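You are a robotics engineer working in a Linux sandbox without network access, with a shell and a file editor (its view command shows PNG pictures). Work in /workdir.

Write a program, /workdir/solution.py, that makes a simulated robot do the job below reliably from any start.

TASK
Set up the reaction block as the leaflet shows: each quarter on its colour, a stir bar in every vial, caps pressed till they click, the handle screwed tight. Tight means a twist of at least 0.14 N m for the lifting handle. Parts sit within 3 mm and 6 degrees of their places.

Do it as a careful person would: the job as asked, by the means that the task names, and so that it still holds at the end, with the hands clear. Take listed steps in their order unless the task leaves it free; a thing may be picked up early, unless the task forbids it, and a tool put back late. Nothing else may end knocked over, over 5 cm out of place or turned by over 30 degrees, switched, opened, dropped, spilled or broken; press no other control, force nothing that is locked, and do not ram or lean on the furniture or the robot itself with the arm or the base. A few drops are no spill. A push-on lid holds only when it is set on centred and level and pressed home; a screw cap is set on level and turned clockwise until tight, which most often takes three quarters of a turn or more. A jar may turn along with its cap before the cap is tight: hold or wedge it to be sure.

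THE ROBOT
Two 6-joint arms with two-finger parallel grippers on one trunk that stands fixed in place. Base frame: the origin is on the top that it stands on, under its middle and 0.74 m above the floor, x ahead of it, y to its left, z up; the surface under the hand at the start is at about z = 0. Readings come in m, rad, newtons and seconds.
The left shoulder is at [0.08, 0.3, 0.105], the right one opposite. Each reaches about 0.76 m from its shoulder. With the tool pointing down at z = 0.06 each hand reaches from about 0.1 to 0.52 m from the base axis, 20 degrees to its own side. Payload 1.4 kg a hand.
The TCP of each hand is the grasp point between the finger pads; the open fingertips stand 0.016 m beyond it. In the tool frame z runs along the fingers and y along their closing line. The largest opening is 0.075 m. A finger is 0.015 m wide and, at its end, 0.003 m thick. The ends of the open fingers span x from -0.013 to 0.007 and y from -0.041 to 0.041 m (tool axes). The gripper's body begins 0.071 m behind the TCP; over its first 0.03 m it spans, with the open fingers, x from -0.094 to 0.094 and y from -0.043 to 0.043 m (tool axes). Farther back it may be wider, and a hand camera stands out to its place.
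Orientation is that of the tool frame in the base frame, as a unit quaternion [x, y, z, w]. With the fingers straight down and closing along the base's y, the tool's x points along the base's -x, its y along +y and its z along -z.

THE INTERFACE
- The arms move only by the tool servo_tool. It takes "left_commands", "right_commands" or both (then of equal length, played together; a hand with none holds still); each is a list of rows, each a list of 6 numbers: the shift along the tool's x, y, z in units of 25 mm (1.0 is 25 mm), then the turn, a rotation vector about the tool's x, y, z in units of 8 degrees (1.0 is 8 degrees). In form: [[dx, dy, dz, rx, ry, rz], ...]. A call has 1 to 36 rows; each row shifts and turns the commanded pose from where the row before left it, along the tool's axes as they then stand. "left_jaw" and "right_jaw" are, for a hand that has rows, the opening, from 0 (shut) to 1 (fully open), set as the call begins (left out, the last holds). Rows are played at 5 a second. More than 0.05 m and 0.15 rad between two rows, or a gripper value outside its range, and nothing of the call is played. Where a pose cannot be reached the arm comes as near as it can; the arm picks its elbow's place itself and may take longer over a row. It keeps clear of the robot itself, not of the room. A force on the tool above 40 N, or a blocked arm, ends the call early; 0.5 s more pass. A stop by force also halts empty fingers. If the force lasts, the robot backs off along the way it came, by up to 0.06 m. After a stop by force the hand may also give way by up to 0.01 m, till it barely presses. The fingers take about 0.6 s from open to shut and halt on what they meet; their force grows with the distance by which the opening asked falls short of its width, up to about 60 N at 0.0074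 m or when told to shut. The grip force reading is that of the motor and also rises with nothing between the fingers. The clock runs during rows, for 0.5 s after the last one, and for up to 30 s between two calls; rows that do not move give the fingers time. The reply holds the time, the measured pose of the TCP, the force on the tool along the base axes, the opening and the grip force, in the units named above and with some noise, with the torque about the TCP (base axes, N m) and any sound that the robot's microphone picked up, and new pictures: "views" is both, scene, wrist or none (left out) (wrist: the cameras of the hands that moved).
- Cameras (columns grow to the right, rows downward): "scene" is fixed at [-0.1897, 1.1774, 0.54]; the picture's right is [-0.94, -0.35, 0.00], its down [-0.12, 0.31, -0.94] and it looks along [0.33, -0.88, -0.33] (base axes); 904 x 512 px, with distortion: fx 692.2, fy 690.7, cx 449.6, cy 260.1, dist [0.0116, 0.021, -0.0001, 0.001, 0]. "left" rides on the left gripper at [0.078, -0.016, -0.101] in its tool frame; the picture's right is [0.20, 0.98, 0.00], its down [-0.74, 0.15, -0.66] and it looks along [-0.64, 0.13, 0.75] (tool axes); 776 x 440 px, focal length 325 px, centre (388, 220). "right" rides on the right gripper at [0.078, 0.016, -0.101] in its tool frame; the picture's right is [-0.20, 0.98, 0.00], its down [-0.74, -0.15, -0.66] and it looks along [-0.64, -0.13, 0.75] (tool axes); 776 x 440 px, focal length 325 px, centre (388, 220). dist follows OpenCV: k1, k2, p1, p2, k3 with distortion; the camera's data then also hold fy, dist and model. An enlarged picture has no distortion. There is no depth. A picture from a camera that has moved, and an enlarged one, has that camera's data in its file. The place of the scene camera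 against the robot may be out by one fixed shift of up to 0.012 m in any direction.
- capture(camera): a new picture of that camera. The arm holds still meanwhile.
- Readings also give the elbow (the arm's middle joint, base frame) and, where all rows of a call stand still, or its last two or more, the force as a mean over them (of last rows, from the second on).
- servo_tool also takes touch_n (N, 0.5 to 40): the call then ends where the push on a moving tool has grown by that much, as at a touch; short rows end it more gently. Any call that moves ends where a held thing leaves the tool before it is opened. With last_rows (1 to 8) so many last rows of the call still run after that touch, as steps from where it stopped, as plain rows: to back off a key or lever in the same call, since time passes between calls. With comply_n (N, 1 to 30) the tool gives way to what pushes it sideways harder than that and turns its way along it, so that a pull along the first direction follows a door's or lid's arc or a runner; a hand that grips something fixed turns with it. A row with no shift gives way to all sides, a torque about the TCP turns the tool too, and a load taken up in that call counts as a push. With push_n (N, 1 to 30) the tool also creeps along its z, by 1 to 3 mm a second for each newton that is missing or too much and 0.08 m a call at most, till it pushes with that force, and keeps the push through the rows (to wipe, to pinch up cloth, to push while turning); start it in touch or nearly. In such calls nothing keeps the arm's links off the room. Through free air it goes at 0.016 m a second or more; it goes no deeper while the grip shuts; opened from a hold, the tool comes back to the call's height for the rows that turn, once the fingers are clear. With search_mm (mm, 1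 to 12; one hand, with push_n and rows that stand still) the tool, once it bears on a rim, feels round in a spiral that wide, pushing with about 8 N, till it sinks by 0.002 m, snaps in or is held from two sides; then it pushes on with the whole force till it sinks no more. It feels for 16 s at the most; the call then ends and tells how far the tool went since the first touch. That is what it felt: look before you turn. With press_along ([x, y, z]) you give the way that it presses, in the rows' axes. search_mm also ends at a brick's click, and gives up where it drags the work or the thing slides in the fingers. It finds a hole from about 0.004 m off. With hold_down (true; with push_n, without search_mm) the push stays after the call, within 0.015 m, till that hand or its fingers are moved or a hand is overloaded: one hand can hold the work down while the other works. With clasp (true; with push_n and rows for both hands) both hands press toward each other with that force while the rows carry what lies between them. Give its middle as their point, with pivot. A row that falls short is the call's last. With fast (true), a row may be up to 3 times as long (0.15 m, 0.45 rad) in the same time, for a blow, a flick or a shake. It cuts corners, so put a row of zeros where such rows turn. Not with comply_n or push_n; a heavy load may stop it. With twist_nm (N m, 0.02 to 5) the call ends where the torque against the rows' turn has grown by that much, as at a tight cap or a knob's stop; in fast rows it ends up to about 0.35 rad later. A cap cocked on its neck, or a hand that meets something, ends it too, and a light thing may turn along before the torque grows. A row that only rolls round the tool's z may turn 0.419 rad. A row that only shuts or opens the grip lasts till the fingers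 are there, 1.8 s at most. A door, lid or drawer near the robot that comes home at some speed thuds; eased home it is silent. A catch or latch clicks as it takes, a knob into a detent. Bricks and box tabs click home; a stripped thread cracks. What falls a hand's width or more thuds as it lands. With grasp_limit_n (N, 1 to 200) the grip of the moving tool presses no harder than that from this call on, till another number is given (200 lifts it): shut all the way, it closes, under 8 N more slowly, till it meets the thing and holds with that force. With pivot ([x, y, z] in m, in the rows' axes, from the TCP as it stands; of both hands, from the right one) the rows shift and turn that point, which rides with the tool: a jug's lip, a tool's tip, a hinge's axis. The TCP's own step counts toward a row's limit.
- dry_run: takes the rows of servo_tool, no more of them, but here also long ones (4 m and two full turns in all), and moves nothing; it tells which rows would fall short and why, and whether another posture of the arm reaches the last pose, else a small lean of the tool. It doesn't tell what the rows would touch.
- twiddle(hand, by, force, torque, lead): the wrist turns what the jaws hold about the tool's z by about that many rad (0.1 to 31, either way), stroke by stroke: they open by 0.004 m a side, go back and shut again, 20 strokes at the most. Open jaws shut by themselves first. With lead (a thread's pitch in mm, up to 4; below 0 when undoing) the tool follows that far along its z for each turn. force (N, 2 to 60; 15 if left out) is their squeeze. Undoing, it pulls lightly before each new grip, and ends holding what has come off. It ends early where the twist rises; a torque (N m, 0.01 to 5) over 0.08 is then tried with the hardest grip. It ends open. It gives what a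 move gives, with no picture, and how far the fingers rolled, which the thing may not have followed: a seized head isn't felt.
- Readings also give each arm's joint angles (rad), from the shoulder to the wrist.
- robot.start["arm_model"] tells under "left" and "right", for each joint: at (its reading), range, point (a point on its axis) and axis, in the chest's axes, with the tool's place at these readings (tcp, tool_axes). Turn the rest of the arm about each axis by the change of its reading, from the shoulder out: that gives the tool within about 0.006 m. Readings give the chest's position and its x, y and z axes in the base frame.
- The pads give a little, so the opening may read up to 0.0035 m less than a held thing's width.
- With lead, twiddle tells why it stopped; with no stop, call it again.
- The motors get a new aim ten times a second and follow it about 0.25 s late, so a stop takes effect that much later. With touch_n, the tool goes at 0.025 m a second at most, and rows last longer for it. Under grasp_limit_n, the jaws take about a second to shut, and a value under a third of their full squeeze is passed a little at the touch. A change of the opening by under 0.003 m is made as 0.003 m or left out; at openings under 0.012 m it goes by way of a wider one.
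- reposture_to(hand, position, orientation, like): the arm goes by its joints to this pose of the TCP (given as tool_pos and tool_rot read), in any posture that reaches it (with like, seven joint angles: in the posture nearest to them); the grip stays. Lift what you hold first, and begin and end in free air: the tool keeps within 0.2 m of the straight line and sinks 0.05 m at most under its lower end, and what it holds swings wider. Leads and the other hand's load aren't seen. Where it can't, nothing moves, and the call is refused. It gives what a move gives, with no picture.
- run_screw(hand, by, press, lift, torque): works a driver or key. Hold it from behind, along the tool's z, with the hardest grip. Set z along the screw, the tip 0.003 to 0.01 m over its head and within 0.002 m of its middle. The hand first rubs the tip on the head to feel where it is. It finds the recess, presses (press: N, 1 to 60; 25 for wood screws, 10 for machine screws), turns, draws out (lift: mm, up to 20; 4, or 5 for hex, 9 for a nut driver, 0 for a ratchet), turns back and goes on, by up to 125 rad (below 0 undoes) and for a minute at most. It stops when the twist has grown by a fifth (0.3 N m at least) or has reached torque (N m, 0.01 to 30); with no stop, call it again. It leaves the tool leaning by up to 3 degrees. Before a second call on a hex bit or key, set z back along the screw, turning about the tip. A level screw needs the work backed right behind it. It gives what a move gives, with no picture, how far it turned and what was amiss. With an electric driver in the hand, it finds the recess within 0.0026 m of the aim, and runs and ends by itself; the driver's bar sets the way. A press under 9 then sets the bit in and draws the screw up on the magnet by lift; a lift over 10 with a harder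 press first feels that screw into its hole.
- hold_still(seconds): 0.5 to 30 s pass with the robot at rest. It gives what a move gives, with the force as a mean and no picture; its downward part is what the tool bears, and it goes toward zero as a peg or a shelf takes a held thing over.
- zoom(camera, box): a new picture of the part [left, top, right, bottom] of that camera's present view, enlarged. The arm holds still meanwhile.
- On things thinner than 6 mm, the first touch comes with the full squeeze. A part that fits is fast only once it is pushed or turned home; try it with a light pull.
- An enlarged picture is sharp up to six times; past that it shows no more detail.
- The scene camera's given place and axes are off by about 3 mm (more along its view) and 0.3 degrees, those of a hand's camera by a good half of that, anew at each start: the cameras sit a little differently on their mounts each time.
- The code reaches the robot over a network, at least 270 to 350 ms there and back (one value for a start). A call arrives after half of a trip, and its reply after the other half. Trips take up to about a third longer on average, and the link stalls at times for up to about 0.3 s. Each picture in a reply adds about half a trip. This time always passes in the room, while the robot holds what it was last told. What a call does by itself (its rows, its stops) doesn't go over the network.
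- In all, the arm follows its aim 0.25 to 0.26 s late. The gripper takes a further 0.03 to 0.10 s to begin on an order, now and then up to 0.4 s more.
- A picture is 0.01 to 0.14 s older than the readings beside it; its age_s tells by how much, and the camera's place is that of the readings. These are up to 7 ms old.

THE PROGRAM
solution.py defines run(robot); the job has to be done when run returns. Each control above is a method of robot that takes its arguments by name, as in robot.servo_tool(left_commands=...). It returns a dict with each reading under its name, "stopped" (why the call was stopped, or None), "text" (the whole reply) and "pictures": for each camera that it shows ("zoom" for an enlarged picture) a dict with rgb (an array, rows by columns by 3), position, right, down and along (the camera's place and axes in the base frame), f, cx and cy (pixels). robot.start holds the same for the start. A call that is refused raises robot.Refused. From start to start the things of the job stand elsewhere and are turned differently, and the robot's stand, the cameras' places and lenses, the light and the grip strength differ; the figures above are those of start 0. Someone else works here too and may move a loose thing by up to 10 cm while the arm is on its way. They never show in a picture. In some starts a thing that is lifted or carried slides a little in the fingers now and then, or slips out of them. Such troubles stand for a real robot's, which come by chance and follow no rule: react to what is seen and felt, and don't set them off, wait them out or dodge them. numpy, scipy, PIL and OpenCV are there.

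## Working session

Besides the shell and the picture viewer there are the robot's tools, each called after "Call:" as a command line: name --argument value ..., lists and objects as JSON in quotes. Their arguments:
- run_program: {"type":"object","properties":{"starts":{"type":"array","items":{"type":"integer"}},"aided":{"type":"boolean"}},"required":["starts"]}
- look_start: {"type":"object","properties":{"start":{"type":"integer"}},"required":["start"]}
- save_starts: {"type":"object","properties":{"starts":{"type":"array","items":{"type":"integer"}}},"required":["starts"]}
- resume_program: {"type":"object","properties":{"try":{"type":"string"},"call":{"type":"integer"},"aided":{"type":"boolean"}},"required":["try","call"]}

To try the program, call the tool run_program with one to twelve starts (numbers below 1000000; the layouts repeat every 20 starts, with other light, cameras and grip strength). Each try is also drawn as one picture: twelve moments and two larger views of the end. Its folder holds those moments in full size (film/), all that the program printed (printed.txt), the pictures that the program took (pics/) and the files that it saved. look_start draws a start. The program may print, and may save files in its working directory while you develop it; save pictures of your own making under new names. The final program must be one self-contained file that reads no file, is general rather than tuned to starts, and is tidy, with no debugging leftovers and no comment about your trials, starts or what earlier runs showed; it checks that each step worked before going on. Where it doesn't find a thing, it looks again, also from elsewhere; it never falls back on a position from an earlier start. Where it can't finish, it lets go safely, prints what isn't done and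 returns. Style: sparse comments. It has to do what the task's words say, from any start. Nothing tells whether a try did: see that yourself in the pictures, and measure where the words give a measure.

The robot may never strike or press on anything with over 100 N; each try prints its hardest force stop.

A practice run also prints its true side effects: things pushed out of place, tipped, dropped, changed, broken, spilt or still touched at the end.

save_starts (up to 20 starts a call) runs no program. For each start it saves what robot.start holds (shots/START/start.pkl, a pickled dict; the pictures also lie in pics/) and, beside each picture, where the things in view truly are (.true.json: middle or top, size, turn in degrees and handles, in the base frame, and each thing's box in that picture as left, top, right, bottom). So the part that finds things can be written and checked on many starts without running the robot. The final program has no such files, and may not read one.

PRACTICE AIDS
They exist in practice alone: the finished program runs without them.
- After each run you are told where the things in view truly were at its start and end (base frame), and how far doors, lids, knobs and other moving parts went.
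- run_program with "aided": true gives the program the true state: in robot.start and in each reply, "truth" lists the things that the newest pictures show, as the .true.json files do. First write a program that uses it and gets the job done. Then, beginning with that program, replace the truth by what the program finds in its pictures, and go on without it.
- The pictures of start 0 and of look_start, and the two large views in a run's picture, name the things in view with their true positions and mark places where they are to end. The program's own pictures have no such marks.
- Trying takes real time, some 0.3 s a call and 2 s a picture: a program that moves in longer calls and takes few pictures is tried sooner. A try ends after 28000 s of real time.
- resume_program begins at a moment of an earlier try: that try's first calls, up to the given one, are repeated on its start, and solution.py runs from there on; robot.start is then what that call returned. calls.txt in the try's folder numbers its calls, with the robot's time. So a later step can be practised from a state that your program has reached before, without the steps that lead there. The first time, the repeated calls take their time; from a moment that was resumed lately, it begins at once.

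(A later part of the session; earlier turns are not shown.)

```bash
cd /workdir; cat src/j_job.py
```

```text
class Moved(Trouble):
    pass


class Hopeless(Exception):
    pass


def postures(part):
    """Poses from which to fit a resting part, how far it may lean off each, and their weights. A cap may lie aslant on a board's edge."""
    if not isinstance(part.shape, Cap) or part.T[2, 2] < 0.85:
        return [(part.T, None, 1)]
    leaning = lambda v: pose(part.middle, turn(v)) @ pose(-part.shape.middle)
    return [(leaning(0 * EZ), DEG, 1.06), (part.T, None, 1)] + [(leaning(v), None, 1) for v in heading(np.arange(5) * 72 * DEG) * 17 * DEG]


class Watch(Cell):
    """Keeps track of the parts: on the table, in the hand and on the holder."""

    def near(self, point, reach):
        return [p for p in self.parts if not isinstance(p.shape, Leaflet) and norm(p.middle - point) < reach + p.shape.bound]

    def stack(self):
        return [self.stirrer] + [seat.part for seats in self.steps.values() for seat in seats if seat.part]

    def marks(self):
        return [p for p in self.stack() if not isinstance(p.shape, Bar)]

    def places(self, centre=None):
        P = FLOOR_GRID + 0.003 * EZ
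        P = P[P[:, 0] > 0.09 if centre is None else radius(P - centre) < 0.16]
        return P[self.distance(P[:, None] + 0.01 * EZ, [p for p in self.parts[2:] if not p.seat], -1) > 0.004]

    def take_stock(self, views):
        places = self.places()
        for shape in self.shapes:
            missing = shape.count - sum(p.shape is shape for p in self.parts)
            if missing:
                self.parts += detect(shape, views, [p for p in self.parts if not isinstance(p.shape, Leaflet)], places)[:missing]

    def inspect(self, arm, part, earlier=()):
        """Measures a part that is at rest, and the hand against it."""
        view, before = self.look(arm, part.middle + barrel(part.shape.bound + 0.015, [-0.01 * EZ, 0.01 * EZ])), part.T
        views, others, fits = [*earlier, view], [p for p in self.near(part.middle, 0.12) if p is not part], []
        loose = np.array([0.0006, 0.12 * DEG]) * (0.3 + norm(views[0].joints[0] - arm.q))
        for T, lean, bonus in postures(part):
            for v in views:
                v.place(v.expected)
            part.T = part.expected = T
            part.doubt = part.resting_doubt(0.01, lean)
            part.T = shifted(T, best_shift(views[:1], [part], others, 0.014, np.eye(3)[:2], 29)[0])
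            if earlier:
                view.nudge(np.r_[-best_shift([view], [part], others, 0.01, view.cam[:3, :2].T)[0], 0, 0, 0])
            adjust(views, [part], others, 0.003, loose)
            fits.append((closeness(views) * bonus, part.T, view.cam, agreement(view.traces)[0]))
        _, part.T, cam, match = max(fits, key=lambda fit: fit[0])
        part.expected, part.fits = None, fits
        view.place(cam)
        log('inspect', type(part.shape).__name__, match, change(before, part.T) * 1e3, tr(part))
        shot(view, 'inspect')
        if match < 0.42:
            part.T = before
            self.seek(arm, part)
            raise Moved("a part was not where it had been")
        arm.align(view)
        return view

    def seek(self, arm, part, fell=False):
        """Looks for a part round where it was last seen. One that is not found is struck off the list."""
        views, centre, found = [self.look(arm)], part.middle * [1, 1, 0], None
        others = [p for p in self.near(centre, 0.3) if p is not part]
        for k in range(3):
            q, eyes = self.viewpoints(arm, centre, (0.26, 0.3, 0.34), 0.025, 0.11)
            if not len(q):
                break
            novelty = norm(eyes[:, None] - [v.eye for v in views]).min(1).clip(0, 0.1) - 0.03 * self.dimness(eyes, centre + 0.03 * EZ, [part])
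            for goal in q[np.argsort(0.02 * norm(q - arm.angles) - novelty)[:3]]:
                with contextlib.suppress(Trouble):
                    self.travel(arm, goal)
                    views.append(self.look(arm))
                    break
            if not fell or part.shape.paint == "label":
                found = next(iter(detect(part.shape, views, others, self.places(centre))), None)
            if k and not found and part.shape.paint != "label":
                found = fallen(part.shape, views, others, centre)
            log('seek', k, found and (found.middle, np.degrees(tilt_of(found.T)), round(found.match, 2)), REC.truth(found or part))
            shot(views[-1], 'seek')
            if found:
                part.T = found.T
                return True
        self.parts.remove(part)
        return False

    def doubt_grip(self, part, loose=1):
        tool, sway = part.holder.tool, min(part.shape.sway * loose, 6 * DEG)
        doubt = np.diag(np.array([0.002 * loose, 0.001, 0.003 * loose, sway / 2, sway, sway / 2]) ** 2)
        part.doubt = moved_doubt(doubt, tool[:3, :3], part.T[:3, 3] - put(tool, 0.008 * EZ))

    def check_grip(self, view, part, others=()):
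        """Measures the part in the hand. If it fits badly, tries whether it has slid and turned between the pads."""
        if isinstance(part.shape, Bar):
            part.match = part.points = 0
            return
        start, arm = part.local, part.holder
        self.doubt_grip(part)
        adjust([view], [part], others, 0.003)
        best = part.match * part.points * 1.15 + 2, part.match, part.local if part.match > 0.4 else start, part.expected
        if part.match < 0.66 and part.points > 15:
            tries = []
            for angle in np.array([0, -5, 5, -10, 10, -16, 16, -23, 23, -30, 30]) * DEG:
                part.local = pose(0.008 * EZ, about(1, angle)) @ pose(-0.008 * EZ) @ start
                part.T = shifted(part.T, best_shift([view], [part], others, 0.009, arm.tool[:3, [0, 2]].T)[0])
                part.expected = part.local
                self.doubt_grip(part, 2)
                adjust([view], [part], others, 0.002)
                tries.append(round(part.match, 2))
                if part.match > max(0.6, best[1] + 0.03 + 0.1 * abs(angle)) and part.match * part.points > best[0]:
                    best = part.match * part.points * 0.9, part.match, part.local, part.local
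            log('SLID?', tries, best[1], change(start, best[2]) * 1e3)
        _, part.match, part.local, part.expected = best
        arm.used = arm.used.moved_to(inv(part.local))

    def align(self, view, reach, loose=()):
        """Measures the hand's camera against what is on the holder, and with that some loose parts."""
        marks, arm = self.marks(), view.arm
        before, load = {p: p.local for p in [*marks, *loose]}, [arm.held] if arm.held else []
        if reach > 0.004:
            view.nudge(np.r_[-best_shift([view], marks, load, 2 * reach)[0], 0, 0, 0])
        adjust([view], [*marks, *loose], load, min(reach, 0.004), (reach * 0.7, 0.4 * DEG))
        match, count = agreement(t for t in view.traces if t.part in marks)
        log('align', match, count, 'cam', change(arm.tool, view.tool) * 1e3)
        if match < 0.4:
            shot(view, 'lost')
            for p, local in before.items():
                p.local = local
            self.follow_holder(arm)
            raise Moved("the holder was not where it had been")
        for p in marks[1:]:
            p.seat.confine()
        arm.align(view)

    def look_at_seat(self, arm, seat, part, wide=False):
        if wide or seat.below.part is self.stirrer:
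            around = put(self.stirrer.T, RIM * EZ) + barrel(0.08, [0 * EZ])
        else:
            around = put(seat.T, seat.entry * EZ) + barrel(0.045, [0 * EZ])
        return self.look(arm, np.vstack([around, put(part.T, skin(part.shape))]))

    def register(self, arm, seat, reach, wide=False):
        """Measures the seat and the part in the hand in one picture."""
        view, before = self.look_at_seat(arm, seat, arm.held, wide), arm.held.local
        self.align(view, reach)
        traces = view.traces
        self.check_grip(view, arm.held, self.marks())
        view.traces = view.traces + traces
        log('held', arm.held.match, arm.held.points, change(before, arm.held.local) * 1e3, tr(arm.held, seat.below.part))
        shot(view, 'register')

    def follow_holder(self, arm):
        """Looks whether the stirrer has been pushed, and if so where to."""
        centre, stack, marks, load = self.stirrer.T, self.stack(), self.marks(), [arm.held] if arm.held else []
        arm.drift, before, fits = np.zeros(6), {p: p.T for p in stack}, []
        self.withdraw(arm)
        view = self.look_down(arm, put(centre, RIM * EZ), 0.2, stack)
        for T in (centre, holder_guess(view, centre, [p.shape.paint for p in stack])):
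            view.update()
            cam = view.cam
            for p in stack:
                p.T = T @ inv(centre) @ before[p]
            view.nudge(np.r_[-best_shift([view], marks, load, 0.012)[0], 0, 0, 0])
            adjust([view], marks, load, 0.004, (0.005, 1.5 * DEG))
            fits.append((agreement(view.traces)[0] + 0.08 * (T is centre), cam @ inv(view.cam) @ self.stirrer.T))
        match, T = max(fits, key=lambda fit: fit[0])
        T = pose(put(T, RIM * EZ) * [1, 1, 0] + centre[2, 3] * EZ, about(2, yaw_of(T)))
        log('follow holder', [round(f[0], 2) for f in fits], change(centre, T) * 1e3)
        shot(view, 'follow')
        for p in stack:
            p.T = (T @ inv(centre) if match > 0.58 else np.eye(4)) @ before[p]

    def sits(self, view, seat, part):
        """Measures a part that has been let go. Tells whether it rests in its seat."""
        start, fits = shifted(part.T, (seat.T - part.T)[2, 3] * EZ), []
        part.T, part.doubt = start, doubts(0.0015, 2.5 * DEG, part.shape.spin, 0.003)
        self.align(view, 0.004, [part])
        fits.append((part.match + 0.08, part.points, part.T))
        for lean in [0 * EZ, *heading(np.arange(4) * np.pi / 2) * 5 * DEG] if part.match < 0.8 else []:
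            part.T, part.doubt = nudged(start, np.r_[0.004 * EZ, lean]), doubts(0.003, 5 * DEG, part.shape.spin, 0.003)
            adjust([view], [part], self.marks(), 0.003, (0.0002, 0.05 * DEG))
            fits.append((part.match, part.points, part.T))
        part.match, part.points, part.T = max(fits, key=lambda fit: fit[0])
        off = inv(seat.T) @ part.T
        log('verify', off[:3, 3] * 1e3, np.degrees([tilt_of(off), yaw_of(off)]), [round(f[0], 2) for f in fits], part.points, REC.truth(part))
        shot(view, 'verify')
        low, level = (0.002, 3 * DEG) if isinstance(part.shape, (Ring, Quarter)) else (0.003, 5.5 * DEG)
        return part.match > 0.5 and part.points > 20 and off[2, 3] < low and tilt_of(off) < level and radius(off[:3, 3]) < 0.003

    def verify(self, arm, seat, part):
        if self.sits(self.look_at_seat(arm, seat, part), seat, part):
            return
        if self.sits(self.look_down(arm, put(seat.T, seat.entry * EZ), part.shape.bound + 0.03, [part]), seat, part):
            return
        if part.match < 0.5:
            self.seek(arm, part, True)
        raise Trouble("a part did not come to rest in its seat")

    def floor_contrast(self, view, vial):
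        """How uneven the vial's floor looks through its mouth."""
        P = grid(np.arange(-10, 11) * 1e-3, np.arange(-10, 11) * 1e-3, [0.004])
        eye = put(inv(vial.T), view.eye)
        P = put(vial.T, P[(radius(P) < 0.0095) & (radius(P + (eye - P) * (Vial.height - 0.004) / eye[2]) < 0.0115)])
        P = P[view.open_at(view.pixel(P)) & ~hidden(P, view.eye, [(p.shape, p.T) for p in self.marks() if isinstance(p.shape, Handle)])]
        light = tones(view.sample(view.pixel(P), cv2.GaussianBlur(view.smooth, (0, 0), view.f / 800)))[:, 0]
        log('floor points', len(P), np.degrees(np.arccos(unit(eye)[2])))
        return np.ptp(np.percentile(light, [4, 96])) if len(P) > 60 else 0.0

    def verify_bar(self, arm, seat, part):
        """Looks into the vial, and round about if it seems empty."""
        vial = seat.below.part
        part.T = vial.T @ pose(0.005 * EZ)
        view = self.look_down(arm, part.middle, 0.04, [vial, part])
        self.align(view, 0.005)
        contrast = self.floor_contrast(view, vial)
        log('bar', contrast, REC.truth(part))
        shot(view, 'bar')
        if contrast < 0.2:
            if self.seek(arm, part, True):
                raise Trouble("a stir bar missed its vial")
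            self.parts.append(part)


class Job(Watch):
    def prepare(self):
        self.find_stirrer()
        self.learn_arms()
        self.parts.append(find_leaflet(self.views, self.stirrer) or Part(Leaflet(), pose(self.stirrer.T[:3, 3] + 0.14 * EX)))
        self.steps = leaflet_steps(self.stirrer)
        shapes = dict.fromkeys(seat.shape for seats in self.steps.values() for seat in seats)
        self.shapes = sorted(shapes, key=lambda shape: (shape.paint == "label", isinstance(shape, (Probe, Bar))))
        self.take_stock(self.views)
        self.level = level_map(self.views, [p for p in self.parts if p.shape.paint != "label" and p is not self.parts[1]])
        for part in self.parts:
            if isinstance(part.shape, (Probe, Handle)):
                self.fixtures.append(Part(Post(0.006, 0.03 if isinstance(part.shape, Probe) else 0.014), pose(part.T[:3, 3])))
            log('found', type(part.shape).__name__, part.middle * 1e3, np.degrees(tilt_of(part.T)))
        self.ground = 0.012

    def take(self, part, move):
        arm, grip, shape, tcp = move.arm, move.grip, part.shape, np.zeros(3)
        arm.drift, start, twist, rise = np.zeros(6), part.middle, inv(part.T) @ move.source, source(part).rise
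        grasp = lambda back: shifted(part.T @ twist @ grip.T, (part.T @ twist)[:3, :3] @ grip.back * back)
        arm.aim = grasp(0)

        def inspect(*earlier):
            view = self.inspect(arm, part, earlier)
            if differ(arm.aim, grasp(0), 0.006, 5 * DEG):
                station = source(part)
                station.poses = (part.T @ twist)[None]
                if norm(start - part.middle) > 0.015 or rate(self, arm, part, station, [grip])[0][0] > move.cost + 1.5:
                    raise Moved("a part had shifted")
            return view

        views = [inspect()] if self.approach(arm, grasp(HOVER), part.middle, grip.opening) else []
        self.travel(arm, inverse(arm.base, grasp(HOVER)), grip.opening)
        inspect(*views)
        arm.glide(grasp(0.022))
        arm.settle(grasp(0.022), within=0.0015)
        arm.glide(grasp(0), 0.008, free=False)
        miss = arm.miss(grasp(0), tcp)
        if norm(miss) < 0.006:
            arm.settle(grasp(0), within=0.0016, tries=2)
        log('at grasp', miss * 1e3, arm.miss(grasp(0), tcp) * 1e3, arm.wrench)
        if 0.0025 < arm.miss(grasp(0), tcp)[2] < 0.008:
            # The fingertips have met the ground, so the part lies higher than it seemed.
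            part.T = shifted(part.T, (arm.miss(grasp(0), tcp)[2] - 0.002) * EZ)
            arm.relax()
        off = put(inv(arm.tool), grasp(0)[:3, 3])
        if norm(off) < 0.004:
            arm.grip(0, grasp_limit_n=shape.squeeze)
            log('gap', arm.gap, grip.width)
        if not -0.0045 < arm.gap - grip.width < 0.003:
            part.T = shifted(part.T, -0.004 * EZ * (arm.gap < grip.width))
            arm.grip(grip.opening)
            arm.glide(grasp(HOVER))
            raise Trouble("the grip failed")
        part.T = arm.tool @ pose(off * [1, 0, 1]) @ inv(grip.T)
        part.hand_to(arm)
        arm.held, arm.held_gap, arm.used, part.tried = part, arm.gap, grip, None
        arm.glide(shifted(arm.tool, rise * (part.T[:3, 2] if isinstance(shape, Probe) and part.T[2, 2] > 0.9 else EZ)))

    def release(self, arm):
        part, grip = arm.held, arm.used
        back = part.T[:3, :3] @ grip.back
        part.hand_to(None)
        arm.held = None
        arm.grip(grip.opening)
        arm.glide(shifted(arm.tool, back * HOVER))

    def holding(self, arm, station):
        """The best pose for the part in the hand at that station."""
        cost, poses = rate(self, arm, arm.held, station, [arm.used])
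        if not np.isfinite(cost[0]):
            raise Trouble("the place is out of reach with this grip")
        arm.aim = poses[0] @ arm.used.T
        return poses[0]

    def weigh_up(self, arm):
        view = self.look(arm, arm.held.middle + barrel(arm.held.shape.bound + 0.015, [-0.01 * EZ, 0.01 * EZ]))
        self.check_grip(view, arm.held, [p for p in self.near(arm.held.middle, 0.1) if p is not arm.held])
        log('in hand', arm.held.match, arm.held.points, tr(arm.held))
        shot(view, 'in hand')

    def put_down(self, arm, station):
        part, T = arm.held, self.holding(arm, station)
        self.travel(arm, inverse(arm.base, shifted(T, station.rise * EZ) @ inv(part.local)))
        self.weigh_up(arm)
        T = self.holding(arm, station)
        self.travel(arm, inverse(arm.base, shifted(T, station.rise * EZ) @ inv(part.local)))
        arm.glide(shifted(T, 0.008 * EZ) @ inv(part.local))
        for depth in (0.003, 0.006, 0.009):
            goal = shifted(T, -depth * EZ) @ inv(part.local)
            arm.glide(goal, 0.004, free=False)
            log('put down', depth, arm.miss(goal, np.zeros(3)) * 1e3, arm.wrench)
            if arm.miss(goal, np.zeros(3))[2] > 0.003:
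                break
        arm.relax()
        self.release(arm)
        part.T = station.after.poses[0]

    def empty(self, arm):
        """Puts down what the hand holds."""
        part = arm.held
        spots = self.free_spots([part])
        stations = rests(part.shape, spots, 0) + rests(part.shape, spots, 180) * (not isinstance(part.shape, Bar))
        costs = [rate(self, arm, part, s, [arm.used])[0][0] + 6 * ramp(s.after.poses[0, 2, 2], 1, 0.9) + 2 * (s.after is not s) for s in stations]
        if not np.isfinite(min(costs, default=np.inf)):
            raise Trouble("there is no place to put a part down")
        self.put_down(arm, stations[np.argmin(costs)])

    def recover(self, arm):
        """Looks for the part that the hand has lost."""
        part = arm.held
        part.hand_to(None)
        arm.held = None
        log('LOST', type(part.shape).__name__, part.middle * 1e3)
        part.T = shifted(part.T, min(0, 0.003 - underside(part.shape, part.T)) * EZ)
        arm.grip(arm.used.opening)
        self.withdraw(arm)
        self.seek(arm, part, True)

    def line_up(self, arm, seat, aside):
        """Brings the part in the hand over its seat. Returns the tool's pose for each height of the part above that."""
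        part, station = arm.held, seat.station()
        spin = pose(part.shape.bias * EX) @ inv(seat.T) @ (self.first_stroke if isinstance(seat.shape, Handle) else self.holding)(arm, station)
        offset = aside.real * np.cross(arm.aim[:3, 1], EZ) + aside.imag * arm.aim[:3, 1] * [1, 1, 0]
        over = lambda height: shifted(seat.T @ spin, height * EZ + offset) @ inv(part.local)
        planned = over(station.rise)
        if self.approach(arm, planned, put(self.stirrer.T, RIM * EZ)):
            self.register(arm, seat, 0.006, True)
        for k, height in enumerate([station.rise] + [seat.entry + 0.004] * 3):
            if differ(planned, over(station.rise), 0.012, 7 * DEG):
                raise Moved("the part slid in the fingers")
            if not k:
                self.travel(arm, inverse(arm.base, over(height)))
            arm.settle(over(height), part.local[:3, 3], 0.0015, 2)
            before = arm.miss(over(height), part.local[:3, 3])
            self.register(arm, seat, 0.002 if k else 0.005)
            miss = arm.miss(over(height), part.local[:3, 3])
            log('line up', k, miss * 1e3, np.degrees(change(arm.tool, over(height))[3:]))
            if k and norm(miss - before) < 0.001:
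                break
        arm.settle(over(height), part.local[:3, 3], 0.0007, 5)
        return over

    def sink(self, arm, over, height, push=0):
        """Lowers the part to that height, and stirs it about if it catches. Returns the height that it has got to."""
        reached = lambda: arm.miss(over(0), arm.held.local[:3, 3])[2]
        arm.glide(over(height), 0.005, free=False, push=push)
        for size in (0.0015, 0.003):
            log('sink', height, arm.miss(over(0), arm.held.local[:3, 3]) * 1e3, arm.wrench)
            if reached() > height + 0.003:
                ring = heading(np.arange(13) * np.pi / 4) * size * ramp(np.arange(13), 12, 9)[:, None]
                path = inverse(arm.base, np.array([shifted(over(reached()), d) for d in ring]))
                arm.follow(path, 0.004, free=False, push=min((reached() - height) / 0.003, 2.5))
                arm.glide(over(height), 0.005, free=False, push=push)
            else:
                break
        return reached()

    def lower(self, arm, seat, over):
        """Brings the part into the mouth of its seat, and on as far as the fingers can follow. Tells whether it is in."""
        shape, early, inside = seat.shape, arm.used.early, seat.entry - 0.003
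        if isinstance(shape, Bar):
            arm.settle(over(0), arm.held.local[:3, 3])
            log('bar over', arm.miss(over(0), arm.held.local[:3, 3]) * 1e3)
            return norm(arm.miss(over(0), arm.held.local[:3, 3])) < 0.003
        height = self.sink(arm, over, max(seat.entry - shape.lead, early))
        if early + 0.002 < height < inside and shape.fall:
            height = self.sink(arm, over, early, 0.7)
        log('lowered', height)
        return height < min(inside, shape.fall or 1)

    def enter(self, arm, seat, aside=0):
        """Brings the part into its seat. Each new attempt aims a little otherwise: ahead of the hand, or (imaginary) to its side."""
        for attempt, shift in enumerate([0, 1, -1, 1j, -1j, 0, 2, 1 + 1j, 1 - 1j][:9 if isinstance(seat.shape, (Handle, Probe)) else 4]):
            try:
                over = self.line_up(arm, seat, aside + 0.0009 * shift)
                if self.lower(arm, seat, over):
                    arm.held.tried = seat
                    return over
                arm.glide(over(seat.station().rise), free=False)
                if attempt:
                    raise Trouble("a part caught on its seat")
            except Moved as moved:
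                log('TROUBLE', moved)
            except Trouble as trouble:
                log('TROUBLE', trouble)
                arm.failed.append(arm.aim)
                self.withdraw(arm)
                self.weigh_up(arm)
        raise Trouble("a part did not go in")

    def insert(self, arm, seat):
        part = arm.held
        if isinstance(part.shape, Cap):
            self.click_on(arm, seat)
        elif isinstance(part.shape, Handle):
            self.screw(arm, self.enter(arm, seat, 0.001))
        else:
            self.enter(arm, seat)
            if not isinstance(part.shape, Bar):
                arm.relax()
        self.release(arm)
        if isinstance(part.shape, Bar):
            self.verify_bar(arm, seat, part)
        elif not isinstance(part.shape, (Handle, Cap)):
            self.verify(arm, seat, part)
        part.seat, seat.part = seat, part
        if not isinstance(part.shape, Bar):
            seat.confine()

    def press(self, arm, over, clicks):
        """Bears straight down, harder and harder till it clicks, and steers against the hand's sliding aside."""
        point, steer = arm.held.local[:3, 3], np.zeros(6)
        height = lambda: arm.miss(over(0), point)[2]
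        for force in (4, 7, 10, 13, 16, 20, 24, 28):
            if self.clicks > clicks or height() < -0.009:
                break
            q = inverse(arm.base, over(height()))
            arm.bear(arm.motor_angles(q), arm.give(q, force * DOWN, point) + force * steer)
            steer += 0.6 * (inverse(arm.base, over(height())) - arm.angles) / max(force, 6)
            log('press', force, arm.miss(over(0), point) * 1e3, np.degrees(change(over(0), arm.tool)[3:]), arm.wrench, arm.gap)
        arm.relax()

    def click_on(self, arm, seat):
        """Presses the cap on. One that does not click is lifted off, and tried again a little to either side."""
        clicks = self.clicks
        for aside in (0, 0, 0.0025, -0.0025):
            over = self.enter(arm, seat, aside)
            self.press(arm, over, clicks)
            if self.clicks > clicks:
                return
            log('TROUBLE no click')
            arm.glide(over(seat.station().rise), free=False)
        raise Trouble("a cap did not click")

    def strokes(self, arm, T, local):
        """Turns of the handle, running clockwise, over the widest range that is free."""
        angles = np.arange(180, -181, -5) * DEG
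        tools = T @ pose(R=about(2, angles)) @ inv(local)
        q = inverse(arm.base, tools)
        good = (arm.leeway(q) > 0.04) & (abs(q[:, 4]) < 0.7)
        good[good] = self.clearance(arm, q[good], arm.used.opening, skip=[arm.held]) > 0.004
        runs = [list(run) for ok, run in itertools.groupby(range(len(q)), good.__getitem__) if ok]
        return angles[min(runs, key=lambda run: abs(np.array(run) - 36).min())] if runs else angles[36:37]

    def first_stroke(self, arm, station):
        T = self.holding(arm, station)
        angles = self.strokes(arm, T, arm.held.local)
        station.poses = T @ pose(R=about(2, angles[angles < max(61 * DEG, angles[-1] + DEG)][:6]))
        return self.holding(arm, station)

    def screw(self, arm, over):
        """Turns the handle, stroke by stroke, till the twist stops it twice running, the second time with a fresh grip."""
        local, T = arm.held.local, over(0) @ arm.held.local
        angles = self.strokes(arm, T, local)
        turned = lambda: yaw_of(inv(T) @ arm.held.T)
        path = lambda angles: inverse(arm.base, shifted(T, 0.002 * EZ) @ pose(R=about(2, angles)) @ inv(local))
        stroke, total, stalls = angles[angles < max(1e-3, angles[-1] + DEG)][:28], 0, 0
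        log('strokes', np.degrees(angles[[0, -1]]), arm.held.T[:3, 3] * 1e3)
        while total < 50 and stalls < 5:
            arm.follow(path(stroke), 0.012 if stalls else 0.025, free=False, push=1, twist_nm=0.2)
            gain = stroke[0] - turned()
            stalls = ((stalls if gain < 20 * DEG else 0) + 1) * ("torque" in (arm.stopped or ""))
            total += max(gain, 0.3)
            log('stroke', total / 2 / np.pi, np.degrees(gain), (arm.held.T - T)[:3, 3] * 1e3, arm.wrench, arm.gap)
            if stalls > 1 and total > 5 * np.pi:
                return arm.relax()
            stroke = angles[max(0, abs(angles).argmin() - 8):][:28]
            arm.grip(arm.used.opening)
            arm.follow(path(np.linspace(turned(), stroke[0], 20)))
            arm.grip(0, grasp_limit_n=Handle.squeeze)
        self.release(arm)
        raise Hopeless("the handle jammed on its thread") if stalls else Trouble("the handle did not get tight")

    def fetch(self, seat):
        """Takes a part for the seat, and brings it there or to a place on the way."""
        loose = lambda: [p for p in self.parts if p.shape is seat.shape and not p.seat]
        for aside in (14, -14):
            if not loose():
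                self.survey(aside)
                self.take_stock(self.views)
        if not loose():
            raise Hopeless("a part was not found")
        part, move = plan(self, [p for p in loose() if p.astray()] or loose(), seat.station())
        log('PLAN', type(seat.shape).__name__, seat.shape.paint, move.cost, move.arm.name, part.middle * 1e3, 'tilt', np.degrees(np.arccos(-move.grip.T[2, 2])),
            '' if move.station.final else 'relay', move.station.poses[0][:3, 3] * 1e3)
        if not np.isfinite(move.cost):
            raise Hopeless("a part is out of reach")
        self.take(part, move)
        if move.station.final:
            self.insert(move.arm, seat)
        else:
            self.put_down(move.arm, move.station)

    def fill(self, seat):
        failure = "a part could not be seated"
        for _ in range(12):
            holding = [arm for arm in self.arms if arm.held]
            try:
                try:
                    self.empty(*holding) if holding else self.fetch(seat)
                except Slipped:
                    self.recover(*[arm for arm in self.arms if arm.held])
            except Trouble as trouble:
                failure = trouble
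                log('TROUBLE', trouble)
                for arm in self.arms:
                    if arm.aim is not None and not isinstance(trouble, Moved):
                        arm.failed.append(arm.aim)
            for arm in self.arms:
                arm.aim = None
            if seat.part:
                return
        raise Hopeless(failure)

    def work(self):
        self.prepare()
        for seats in self.steps.values():
            while not all(seat.part for seat in seats):
                checkpoint(self)
                self.fill(hardest(self, [seat for seat in seats if not seat.part]))

    def stand_down(self):
        """Leaves both hands empty and clear of the work."""
        for arm in self.arms:
            for step in (self.empty, self.empty, self.release):
                with contextlib.suppress(Trouble, Slipped):
                    if arm.held:
                        step(arm)
        for arm in self.arms:
            with contextlib.suppress(Trouble):
                self.park(arm)


def run(robot):
    job = Job(robot)
    try:
        job.work()
    except (Trouble, Hopeless) as reason:
        log(traceback.format_exc())
        undone = [name for name, seats in job.steps.items() if not all(seat.part for seat in seats)]
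        print(f"Stopped because {reason}. Not done: {', '.join(undone) or 'any of the steps'}.")
    finally:
        job.stand_down()
```

```bash
cd /workdir; cat src/i_plan.py; cat src/h_cell.py
```

```text
HOVER, RELAY = 0.04, 2.0
PAD = np.array([[FINGER_EDGE, -0.01], [FINGER_EDGE, 0.016], [-0.005, 0.016], [-0.027, -0.01]])
PAD = np.vstack([np.linspace(a, b, 40) for a, b in zip(PAD, PAD[1:])])


class Grip:
    """The tool's pose in a part's frame. Early is how far above its seat the part has to be let go."""

    def __init__(self, point, closing, tilt, pad, width, slack, cost, early=0.0, straight_up=False):
        R = about(2, closing - np.pi / 2) @ about(1, -tilt) @ np.diag([-1.0, 1, -1])
        self.T = pose(point - R @ [pad[0], 0, pad[1]], R)
        self.width, self.opening, self.early = width, width + 2 * slack, early
        self.cost = cost + 0.3 * min(abs(tilt / (30 * DEG)), 2.3) ** 2
        self.back = EZ if straight_up else -R[:, 2]

    def moved_to(self, T, R=np.eye(3)):
        grip = copy.copy(self)
        grip.T, grip.back = T, R @ self.back
        return grip


def all_round(point, axes, width, reach=0.008):
    """Grips from every side that close along the y of these axes."""
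    grip = Grip(0 * EZ, np.pi / 2, 0, (0.001, reach), width, 0.0075, 1.2)
    return [grip.moved_to(pose(point, R) @ grip.T, R) for R in axes @ about(1, np.arange(0, 360, 15) * DEG)]


def round_grip(low, tilt, width, slack, cost=0.0, early=0.0):
    """Across the part's axis, with the pads reaching down to the height low."""
    pad = 0.001 + 0.005 * np.clip(tilt / (25 * DEG), -1, 1), 0.016 - 0.01 * ramp(abs(tilt), 30 * DEG, 70 * DEG)
    return Grip(EZ * low, np.pi / 2, tilt, pad, width, slack, cost, early)


def wall_grip(way, flip, tilt, inner, outer, top, depth, slack, cost=0.0, early=0.0):
    """From above, with one finger in a round hole and the other outside its wall."""
    R = about(2, tilt)[:2, :2]
    across, down = (PAD @ R.T).T
    across = across[down > down.max() - depth]
    inner = np.sqrt(inner ** 2 - np.ptp(across) ** 2 / 4)
    pad = np.array([(across.min() + across.max()) / 2, down.max() - depth]) @ R
    return Grip(heading(np.array(way)) * (inner + outer) / 2 + EZ * top, way + flip * np.pi, tilt, pad, outer - inner, slack, cost, early, True)


@functools.lru_cache(None)
def grips(shape, tumbled=False):
    tilts = lambda low, high: np.arange(low, high + 1, 7.5) * DEG
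    across = lambda z, *sizes: all_round(z * EZ, np.eye(3), *sizes) * tumbled
    if isinstance(shape, Ring):
        return [wall_grip(0.0, flip, t, shape.inner, shape.outer, shape.height, 0.015, 0.008, early=0.007) for flip in (0, 1) for t in tilts(0, 45)]
    if isinstance(shape, Quarter):
        walls = [wall_grip(way * DEG, flip, t, shape.bore, 0.024, shape.height, depth, 0.005, ramp(t, 15 * DEG, 0), early)
                 for way, depth, early in ((0, 0.0115, 0.002), (135, 0.015, 0), (-135, 0.015, 0)) for flip in (0, 1) for t in tilts(0, 45)]
        flats = [all_round([0.0001, side * 0.006, 0.017], about(2, (side * 45 + flip) * DEG), 0.057, 0.007) for side in (-1, 1) for flip in (-90, 90)]
        faces = [all_round([x, y, 0.017], about(0, flip * DEG), 0.0336) for x, y in ((-0.018, 0), (0.006, 0.024), (0.006, -0.024)) for flip in (-90, 90)]
        return walls + sum(flats + faces, []) * tumbled
    if isinstance(shape, Handle):
        return [round_grip(0.055, t, 0.028, 0.0075) for t in tilts(-30, 90)] + across(0.065, 0.028)
    if isinstance(shape, Probe):
        return [round_grip(0.077, t, 0.013, 0.008) for t in tilts(-30, 90)] + across(0.087, 0.013, 0.012)
    if isinstance(shape, Vial):
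        standing = [round_grip(low, t, 0.0272, 0.007, cost, max(0.0, 0.035 - low))
                    for low, cost in ((0.044, 0.15), (0.035, 0), (0.024, 0.8)) for t in tilts(-45, 60)]
        return standing + [Grip(EZ * z, np.pi / 2, t, (0.001, reach), 0.0272, 0.007, cost)
                           for z, reach, cost in ((0.043, 0.0065, -0.5), (0.039, 0.011, 0.3), (0.014, 0.008, 1.0))
                           for t in np.r_[tilts(52.5, 135), -tilts(45, 135)]]
    if isinstance(shape, Cap):
        return [round_grip(low, t, 0.0338, 0.006, cost + 0.4 * (t / (20 * DEG) - 0.5) ** 2)
                for low, cost in ((0.0025, 0), (0.005, 1.0)) for t in tilts(-52.5, 60)] + across(0.006, 0.0338, 0.012)
    return [Grip(-0.0045 * EZ, np.pi / 2, t, (0.001 + 0.004 * np.clip(t / (25 * DEG), -1, 1), 0.016), 0.018, 0.005, 0) for t in tilts(-37.5, 45)]


def alike(shape, T):
    """All poses in which the part looks the same as at T."""
    if not shape.symmetric:
        return T @ spins(180 if isinstance(shape, Bar) else 360)
    if abs(T[2, 2]) > 0.5:
        return T @ spins(10)
    side = unit(np.cross(T[:3, 2], EZ))
    rolls = np.array([-30, -20, -10, 0, 10, 20, 30]) * DEG
    return pose(T[:3, 3], np.c_[np.cross(side, T[:3, 2]), side, T[:3, 2]]) @ pose(R=about(2, np.r_[rolls, rolls + np.pi]))


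def underside(shape, T):
    """How low the fingers may go beside the part. A stir bar may lie on a small block."""
    low = put(T, skin(shape))[:, 2].min()
    return low - (0.008 if low > 0.009 else 0.003) * isinstance(shape, Bar)


class Station:
    """Where a part is taken or left: poses that are all as good, and how far it must rise to be free of the place.
    A part that is let go aslant settles at the station after."""

    def __init__(self, shape, poses, rise=0.03, final=False, skip=(), after=None):
        self.poses, self.rise, self.final, self.skip, self.after = poses, rise, final, skip, after or self
        self.floor = 0.0 if final or underside(shape, poses[0]) > 0.03 else underside(shape, poses[0])


def source(part):
    if part.astray():
        station = part.tried.station()
        return Station(part.shape, alike(part.shape, part.T), station.rise - (part.T - part.tried.T)[2, 3].clip(0, 0.008), False, station.skip)
    return Station(part.shape, alike(part.shape, part.T), 0.036)


def rate(room, arm, part, station, options):
    """For each grip, the cost of its best use at the station, and the part's pose for that."""
    G, back = np.array([g.T for g in options]), np.array([g.back for g in options])
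    opening, width, early = np.array([(g.opening, g.width, g.early * station.final) for g in options]).T
    tools = shifted(station.poses[:, None] @ G, early[:, None] * EZ)
    back = back @ np.swapaxes(station.poses[:, :3, :3], 1, 2)
    up = np.broadcast_to((station.rise - early)[:, None] * EZ, back.shape)
    q = np.array([inverse(arm.base, shifted(tools, d)) for d in (0, back * HOVER / 2, back * HOVER, up / 2, up)])
    free = arm.leeway(q).min(0)
    tips = tools[..., 2, 3] - abs(tools[..., 2, 1]) * (opening / 2 + 0.003) + (tools[..., 2, [0, 2]] @ PAD[::13].T).min(-1)
    cost = ramp(free, 0.25, 0) ** 2 + 0.25 * abs(q[0, ..., 4]) + 0.1 * abs(q[0, ..., 5]) + 0.3 * ramp(q[2, ..., 2], 1.2, 0.75)
    cost += arm.wariness(tools)
    cost[(free < 0) | (tips < station.floor + 0.0003) | (tools[..., 2, 2] > -0.25)] = np.inf
    cost[cost > np.sort(cost, 0)[min(13, len(cost) - 1)]] = np.inf
    clear = np.where(np.isfinite(cost), FAR, 0)
    for rows, gaps in (([0], opening), ([1, 2], opening), ([3, 4], width)):
        i, k = np.nonzero(clear > 0.001)
        if len(i):
            here = room.clearance(arm, q[rows][:, i, k], gaps[k], skip=(part, *station.skip), floor=station.floor - 0.012)
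            clear[i, k] = np.minimum(clear[i, k], here.min(0))
    cost += np.where(clear > 0.001, 2 * ramp(clear, 0.012, 0) ** 2, np.inf)
    i, k = np.nonzero(np.isfinite(cost))
    if len(i) and not station.final:
        low, dip = room.stoop(arm, q[0, i, k], opening[k])
        cost[i, k] += np.where(low > station.floor, 1.5 * dip, np.inf)
    elif len(i):
        eyes = (forward(arm.base, q[4, i, k]) @ arm.mount)[:, :3, 3]
        cost[i, k] += room.dimness(eyes, station.poses[i, :3, 3] + station.rise * EZ, (part, *station.skip))
    return cost.min(0), station.poses[cost.argmin(0)]


class Move:
    """One arm takes the part with one grip, at the pose seen as source, and leaves it at the station."""

    def __init__(self, cost, arm, grip, source, station):
        self.cost, self.arm, self.grip, self.source, self.station = cost, arm, grip, source, station


def laid(shape, tilt, spin):
    """The part lying on the ground with its middle over the origin."""
    R = about(1, tilt * DEG) @ about(2, spin * DEG)
    return pose(-(R @ shape.middle) * [1, 1, 0] - (skin(shape) @ R[2]).min() * EZ, R)


def tipped(shape, place, tilt, spin, settled):
    start, end = laid(shape, tilt, spin), laid(shape, settled, spin)
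    edge = skin(shape)[put(start, skin(shape))[:, 2].argmin()]
    after = Station(shape, alike(shape, place @ shifted(end, put(start - end, edge) * EX)))
    return Station(shape, alike(shape, place @ start), after=after if settled != tilt else None)


def rests(shape, spots, tilt):
    """Stations at which a part can be left on the way: upright, or else tipped by up to that tilt."""
    if tilt:
        ways = shape.tips + [(t, spin, t) for t, spin in shape.lies if t > 45]
        return [tipped(shape, pose(p) @ S, *way) for p in spots[:2] for S in spins(45) for way in ways if way[0] <= tilt]
    if shape.symmetric:
        poses = [] if isinstance(shape, Probe) else pose(spots)
    else:
        turns = spins(30, 180) @ pose(EZ * Bar.thick) if isinstance(shape, Bar) else spins(20)
        poses = [pose(p) @ S for p in spots[:8 if isinstance(shape, Bar) else 3] for S in turns]
    return [Station(shape, alike(shape, T)) for T in poses]


def plan(room, parts, goal):
    """The first move of the cheapest way to bring one of the parts to the goal, if need be by putting it down between."""
    shape, tumbled = parts[0].shape, any(p.T[2, 2] < 0.8 for p in parts)
    options = grips(shape, tumbled)
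    own = np.tile([g.cost for g in options], 2)

    def costs(part, station):
        cost, poses = zip(*(rate(room, arm, part, station, options) for arm in room.arms))
        return np.concatenate(cost), np.concatenate(poses)

    takes = []
    for part in parts:
        cost, poses = costs(part, source(part))
        takes.append((part, cost + own, poses))
    onward = [(costs(None, goal)[0], goal)]

    def best():
        total, part, k, poses, station = min((((cost + rest).min(), part, (cost + rest).argmin(), poses, station)
                                              for part, cost, poses in takes for rest, station in onward), key=lambda c: c[0])
        return part, Move(total, room.arms[k // len(options)], options[k % len(options)], poses[k], station)

    for tilt, enough in ((0, RELAY + 1), (180 if tumbled else 20, 3 * RELAY + 1)):
        if best()[1].cost < enough:
            break
        stops = rests(shape, room.free_spots(parts), tilt)
        rated = {s: costs(parts[0] if len(parts) == 1 else None, s)[0] for s in {*stops, *(s.after for s in stops)}}
        for _ in range(2):
            rest = own + np.min([cost for cost, _ in onward], 0)
            onward += [(rated[s] + RELAY + (rated[s.after] + rest).min(), s) for s in stops]
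    return best()


def quadrant(colour):
    return pose(R=about(2, QUADRANT[colour] + np.pi / 4)) @ pose([PITCH_CIRCLE, 0, FLOOR])


class Seat:
    """Where a part belongs on the one below it, and how far above that the two first meet."""

    def __init__(self, shape, below, T, entry):
        self.shape, self.below, self.local, self.entry, self.part = shape, below, T, entry, None

    @property
    def T(self):
        return self.below.part.T @ self.local

    def confine(self):
        """Keeps its part upright and within the play that it has there."""
        off = inv(self.T) @ self.part.T
        shift = off[:3, 3] * [1, 1, 0]
        spin = 0 if self.shape.symmetric else np.clip(yaw_of(off), -1.5 * DEG, 1.5 * DEG)
        self.part.T = self.T @ pose(shift * self.shape.play / max(norm(shift), self.shape.play), about(2, spin))
        self.part.doubt = doubts(0.6 * self.shape.play, 0.3 * DEG, 0.7 * DEG, 0.0003)

    def station(self):
        poses = self.T @ spins(10) if isinstance(self.shape, Bar) else alike(self.shape, self.T)
        return Station(self.shape, poses, max(self.entry, 0.034 * isinstance(self.shape, Quarter)) + 0.006, True,
                       [self.below.part] * isinstance(self.below.shape, Vial))


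def leaflet_steps(stirrer):
    holder = Seat(stirrer.shape, None, None, 0)
    holder.part, vial, bar, cap, foot = stirrer, Vial(), Bar(), Cap(), Quarter.height - Quarter.depth
    quarters = [Seat(Quarter(colour), holder, quadrant(colour), RIM - FLOOR) for colour in QUADRANT]
    vials = [Seat(vial, below, pose(foot * EZ), Quarter.depth) for below in quarters]
    return {"insulating ring": [Seat(Ring(), holder, pose(PLATE * EZ), RIM - PLATE)],
            "quarters": quarters,
            "lifting handle": [Seat(Handle(), holder, pose(POST * EZ), STUD - POST)],
            "vials": vials,
            "stir bars": [Seat(bar, below, pose((Vial.height + 0.0085) * EZ), 0.0) for below in vials],
            "caps": [Seat(cap, below, pose((Vial.height - 0.0078) * EZ), 0.0078) for below in vials],
            "temperature probe": [Seat(Probe(), quarters[3], pose([*Quarter.socket, foot]), Quarter.depth)]}


def hardest(room, seats):
    """The seat that would be hardest to get at once the others are taken."""
    def cost(seat):
        room.fixtures, fixtures = room.fixtures + [Part(s.shape, s.T) for s in seats if s is not seat], room.fixtures
        options, station = grips(seat.shape), seat.station()
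        costs = [(rate(room, arm, None, station, options)[0] + [g.cost for g in options]).min() for arm in room.arms]
        room.fixtures = fixtures
        return min(costs[0] + RELAY * (side < 0), costs[1] + RELAY * (side > 0))

    side = sum(p.T[1, 3] for p in room.parts if type(p.shape) is type(seats[0].shape) and not p.seat)
    return seats[0] if len(seats) == 1 else max(seats, key=cost)


# Places from which each hand looks over the table: radius, azimuth, height, tilt, roll.
SURVEY = [(0.3, -3, 0.19, 12, 0), (0.3, -45, 0.2, 14, 0), (0.17, -42, 0.18, 7, 0), (0.2, 0, 0.175, 4, 90), (0.16, 0, 0.175, 5, 0),
          (0.2, 25, 0.175, 4, -90), (0.3, 35, 0.19, 12, 0), (0.17, 50, 0.18, 7, 0)]
PARK = (0.2, 40, 0.21, 18, 0)


def stance(arm, r, azimuth, z, tilt, roll):
    p = arm.base + r * heading(np.array(arm.side * azimuth * DEG)) + z * EZ
    return inverse(arm.base, aimed(arm.base, p, tilt * DEG, arm.side * roll * DEG))


class Cell(Room):
    """The robot in its room: moving, looking, and learning its own errors."""

    def __init__(self, robot):
        super().__init__()
        self.robot, self.stirrer, self.views, self.steps, self.clicks = robot, None, [], {}, 0
        self.arms = [Arm(self, "left"), Arm(self, "right")]

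    def call(self, name, **arguments):
        try:
            reply = getattr(self.robot, name)(**arguments)
        except self.robot.Refused as refusal:
            raise Trouble(f"the robot refused: {refusal}")
        self.clicks += any(word in str(reply.get("heard")) for word in ("snap", "click"))
        if reply.get("heard"): log('HEARD', reply["heard"])
        if "left_tool_pos" in reply:
            for arm in self.arms:
                arm.read(reply)
        return reply

    def way(self, arm, goal, jaw):
        gap = max(arm.gap, jaw or 0)
        if arm.leeway(goal) < -0.05 or self.clearance(arm, goal, gap, load_of(arm)) < -0.004:
            raise Trouble("a place is out of reach")
        for other in self.arms:
            if other is not arm and self.stirrer and abs(other.angles - stance(other, *PARK))[0] > 0.3:
                self.park(other)
        path = self.route(arm, goal, gap)
        if path is None:
            raise Trouble("no clear way")
        return path

    def move(self, arm, path, jaw=None):
        arm.follow(path, jaw=jaw)
        if norm(arm.tool[:3, 3] - forward(arm.base, path[-1])[:3, 3]) > 0.02:
            raise Trouble("the arm fell short")

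    def withdraw(self, arm):
        """Takes the hand a little way into the open."""
        arm.follow(self.escape(arm, arm.angles, arm.gap, load_of(arm)), 0.015, free=False)

    def travel(self, arm, goal, jaw=None):
        self.move(arm, self.way(arm, goal, jaw), jaw)

    def park(self, arm):
        path = self.route(arm, stance(arm, *PARK), arm.gap)
        if path is None:
            raise Trouble("no clear way back")
        self.move(arm, path)

    def approach(self, arm, T, target, jaw=None):
        """Goes toward T, up to the last place at a safe distance that has the target in sight. Tells if there is one."""
        path = self.way(arm, inverse(arm.base, T), jaw)
        tools = forward(arm.base, path)
        Q = put(inv(tools @ arm.lens), target[None])[:, 0]
        seen = (abs(Q[:, 0]) < 0.9 * Q[:, 2]) & (Q[:, 1] > -0.55 * Q[:, 2]) & (Q[:, 1] < 0.15 * Q[:, 2])
        stops = np.flatnonzero(seen & (norm(tools[:, :3, 3] - T[:3, 3]) > 0.05) & (Q[:, 2] < 0.36))
        if len(stops):
            self.move(arm, path[:stops[-1] + 1], jaw)
        return len(stops) > 0

    def look(self, arm, points=None):
        """A picture from the hand, enlarged round the points if they are given."""
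        if points is not None:
            f, cx, cy = arm.optics
            Q = put(inv(arm.tool @ arm.lens), points)
            uv, size = Q[:, :2] / np.maximum(Q[:, 2:], 0.01) * f + [cx, cy], 2 * np.array([cx, cy])
            low, high = np.clip(uv.min(0), 0, size), np.clip(uv.max(0), 0, size)
            span = size * max(((high - low) / size).max(), 0.2)
            if span[0] < 0.9 * size[0]:
                corner = np.clip((low + high - span) / 2, 0, size - span)
                box = [int(x) for x in np.r_[corner, corner + span]]
                return View(self.call("zoom", camera=arm.name, box=box)["pictures"]["zoom"], arm)
        return View(self.call("capture", camera=arm.name)["pictures"][arm.name], arm)

    def viewpoints(self, arm, target, distances, margin, floor=None, ahead=25 * DEG):
        """Joint angles at which the hand's camera has the target well in sight, and the camera's places."""
        ways = grid(np.arange(0, 56, 5) * DEG, np.array([-105, -80, -40, 0, 40, 80, 105]) * DEG, np.array([-18, 0, 18]) * DEG, distances)
        tools = aimed(arm.base, target, *ways.T[:3])
        sight = arm.mount[:3, 3] + ways[:, 3:] * [-np.sin(ahead), 0.1 * arm.side, np.cos(ahead)]
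        tools = shifted(tools, -np.einsum("nij,nj->ni", tools[:, :3, :3], sight))
        q, eyes = inverse(arm.base, tools), (tools @ arm.mount)[:, :3, 3]
        keep = (arm.leeway(q) > 0.02) & (unit(eyes - target)[:, 2] > 0.42)
        for gap in (0, OPEN):
            keep[keep] = self.clearance(arm, q[keep], gap, load_of(arm), floor=floor) >= margin
        return q[keep], eyes[keep]

    def look_down(self, arm, target, size, skip=()):
        """A picture of the target from as nearly straight above as the hand gets."""
        q, eyes = map(np.vstack, zip(*(self.viewpoints(arm, target, (0.19, 0.22, 0.26), 0.015, ahead=a * DEG) for a in (14, 21))))
        if not len(q):
            raise Trouble("no place to look from")
        self.travel(arm, q[(3 * radius(unit(eyes - target)) + self.dimness(eyes, target + 0.04 * EZ, skip) + 0.08 * norm(q - arm.angles)).argmin()])
        return self.look(arm, target + barrel(size, [0 * EZ, 0.06 * EZ]))

    def survey(self, aside):
        self.views = []
        for arm in self.arms:
            for r, azimuth, *rest in SURVEY:
                with contextlib.suppress(Trouble):
                    self.travel(arm, stance(arm, r, azimuth + aside, *rest), OPEN)
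                    self.views.append(self.look(arm))

    def find_stirrer(self):
        for aside in (0, 14, -14):
            self.survey(aside)
            found = np.array([dots[0] for dots in map(find_dots, self.views) if dots])
            if len(found):
                break
        else:
            raise Trouble("the stirrer was not found")
        T = found[norm(found[:, None, :3, 3] - found[:, :3, 3]).sum(1).argmin()]
        self.stirrer = Part(Stirrer(), T, doubts(1e-7, 1e-7))
        self.parts.append(self.stirrer)

    def sight_holder(self, arm, sightings):
        """Measures the hand's camera against the holder from several postures. Tells whether these agree."""
        stirrer, tried, count = self.stirrer, [], 0
        while count < 5 and len(tried) < 10:
            middle = put(stirrer.T, EZ * FLOOR)
            q, eyes = self.viewpoints(arm, middle, (0.22, 0.26, 0.3), 0.025, 0.1 if count else 0.135)
            if not len(q):
                break
            novelty = norm((q[:, None] - np.reshape(tried, (-1, 6))) * [1, 2, 2, 1, 1, 0.5]).min(1, initial=9)
            steep = unit(eyes - middle)[:, 2]
            tried.append(q[(novelty + steep if count else np.minimum(novelty, 0.5) + steep - abs(q[:, 4:]).sum(1)).argmax()])
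            if self.route(arm, tried[-1], OPEN) is None:
                continue
            self.travel(arm, tried[-1])
            for points in [middle + barrel(0.075, [0 * EZ])][:count] + [None]:
                view = self.look(arm, points)
                if measure_camera(view, stirrer):
                    sightings.append(sighting(view, stirrer))
                    count += 1
                    misfit = calibrate(self.arms, stirrer, sightings)
                    log('cal', arm.name, stirrer.match, stirrer.points, misfit.max())
                    if misfit.max() > 9 and count > 1:
                        return False
                    break
        return count >= 3

    def learn_arms(self):
        for _ in range(4):
            sightings = []
            if all(self.sight_holder(arm, sightings) for arm in self.arms):
                break
            for arm in self.arms:
                arm.params = MODEL_USUAL.copy()
            if sightings:
                arm, joints, seen, _ = sightings[-1]
                T = arm.true_pose(joints) @ arm.lens @ inv(seen)
                self.stirrer.T = pose(put(T, FLOOR * EZ) * [1, 1, 0], about(2, yaw_of(T)))
        else:
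            raise Trouble("the holder could not be measured")
        for view in self.views:
            view.update()
```

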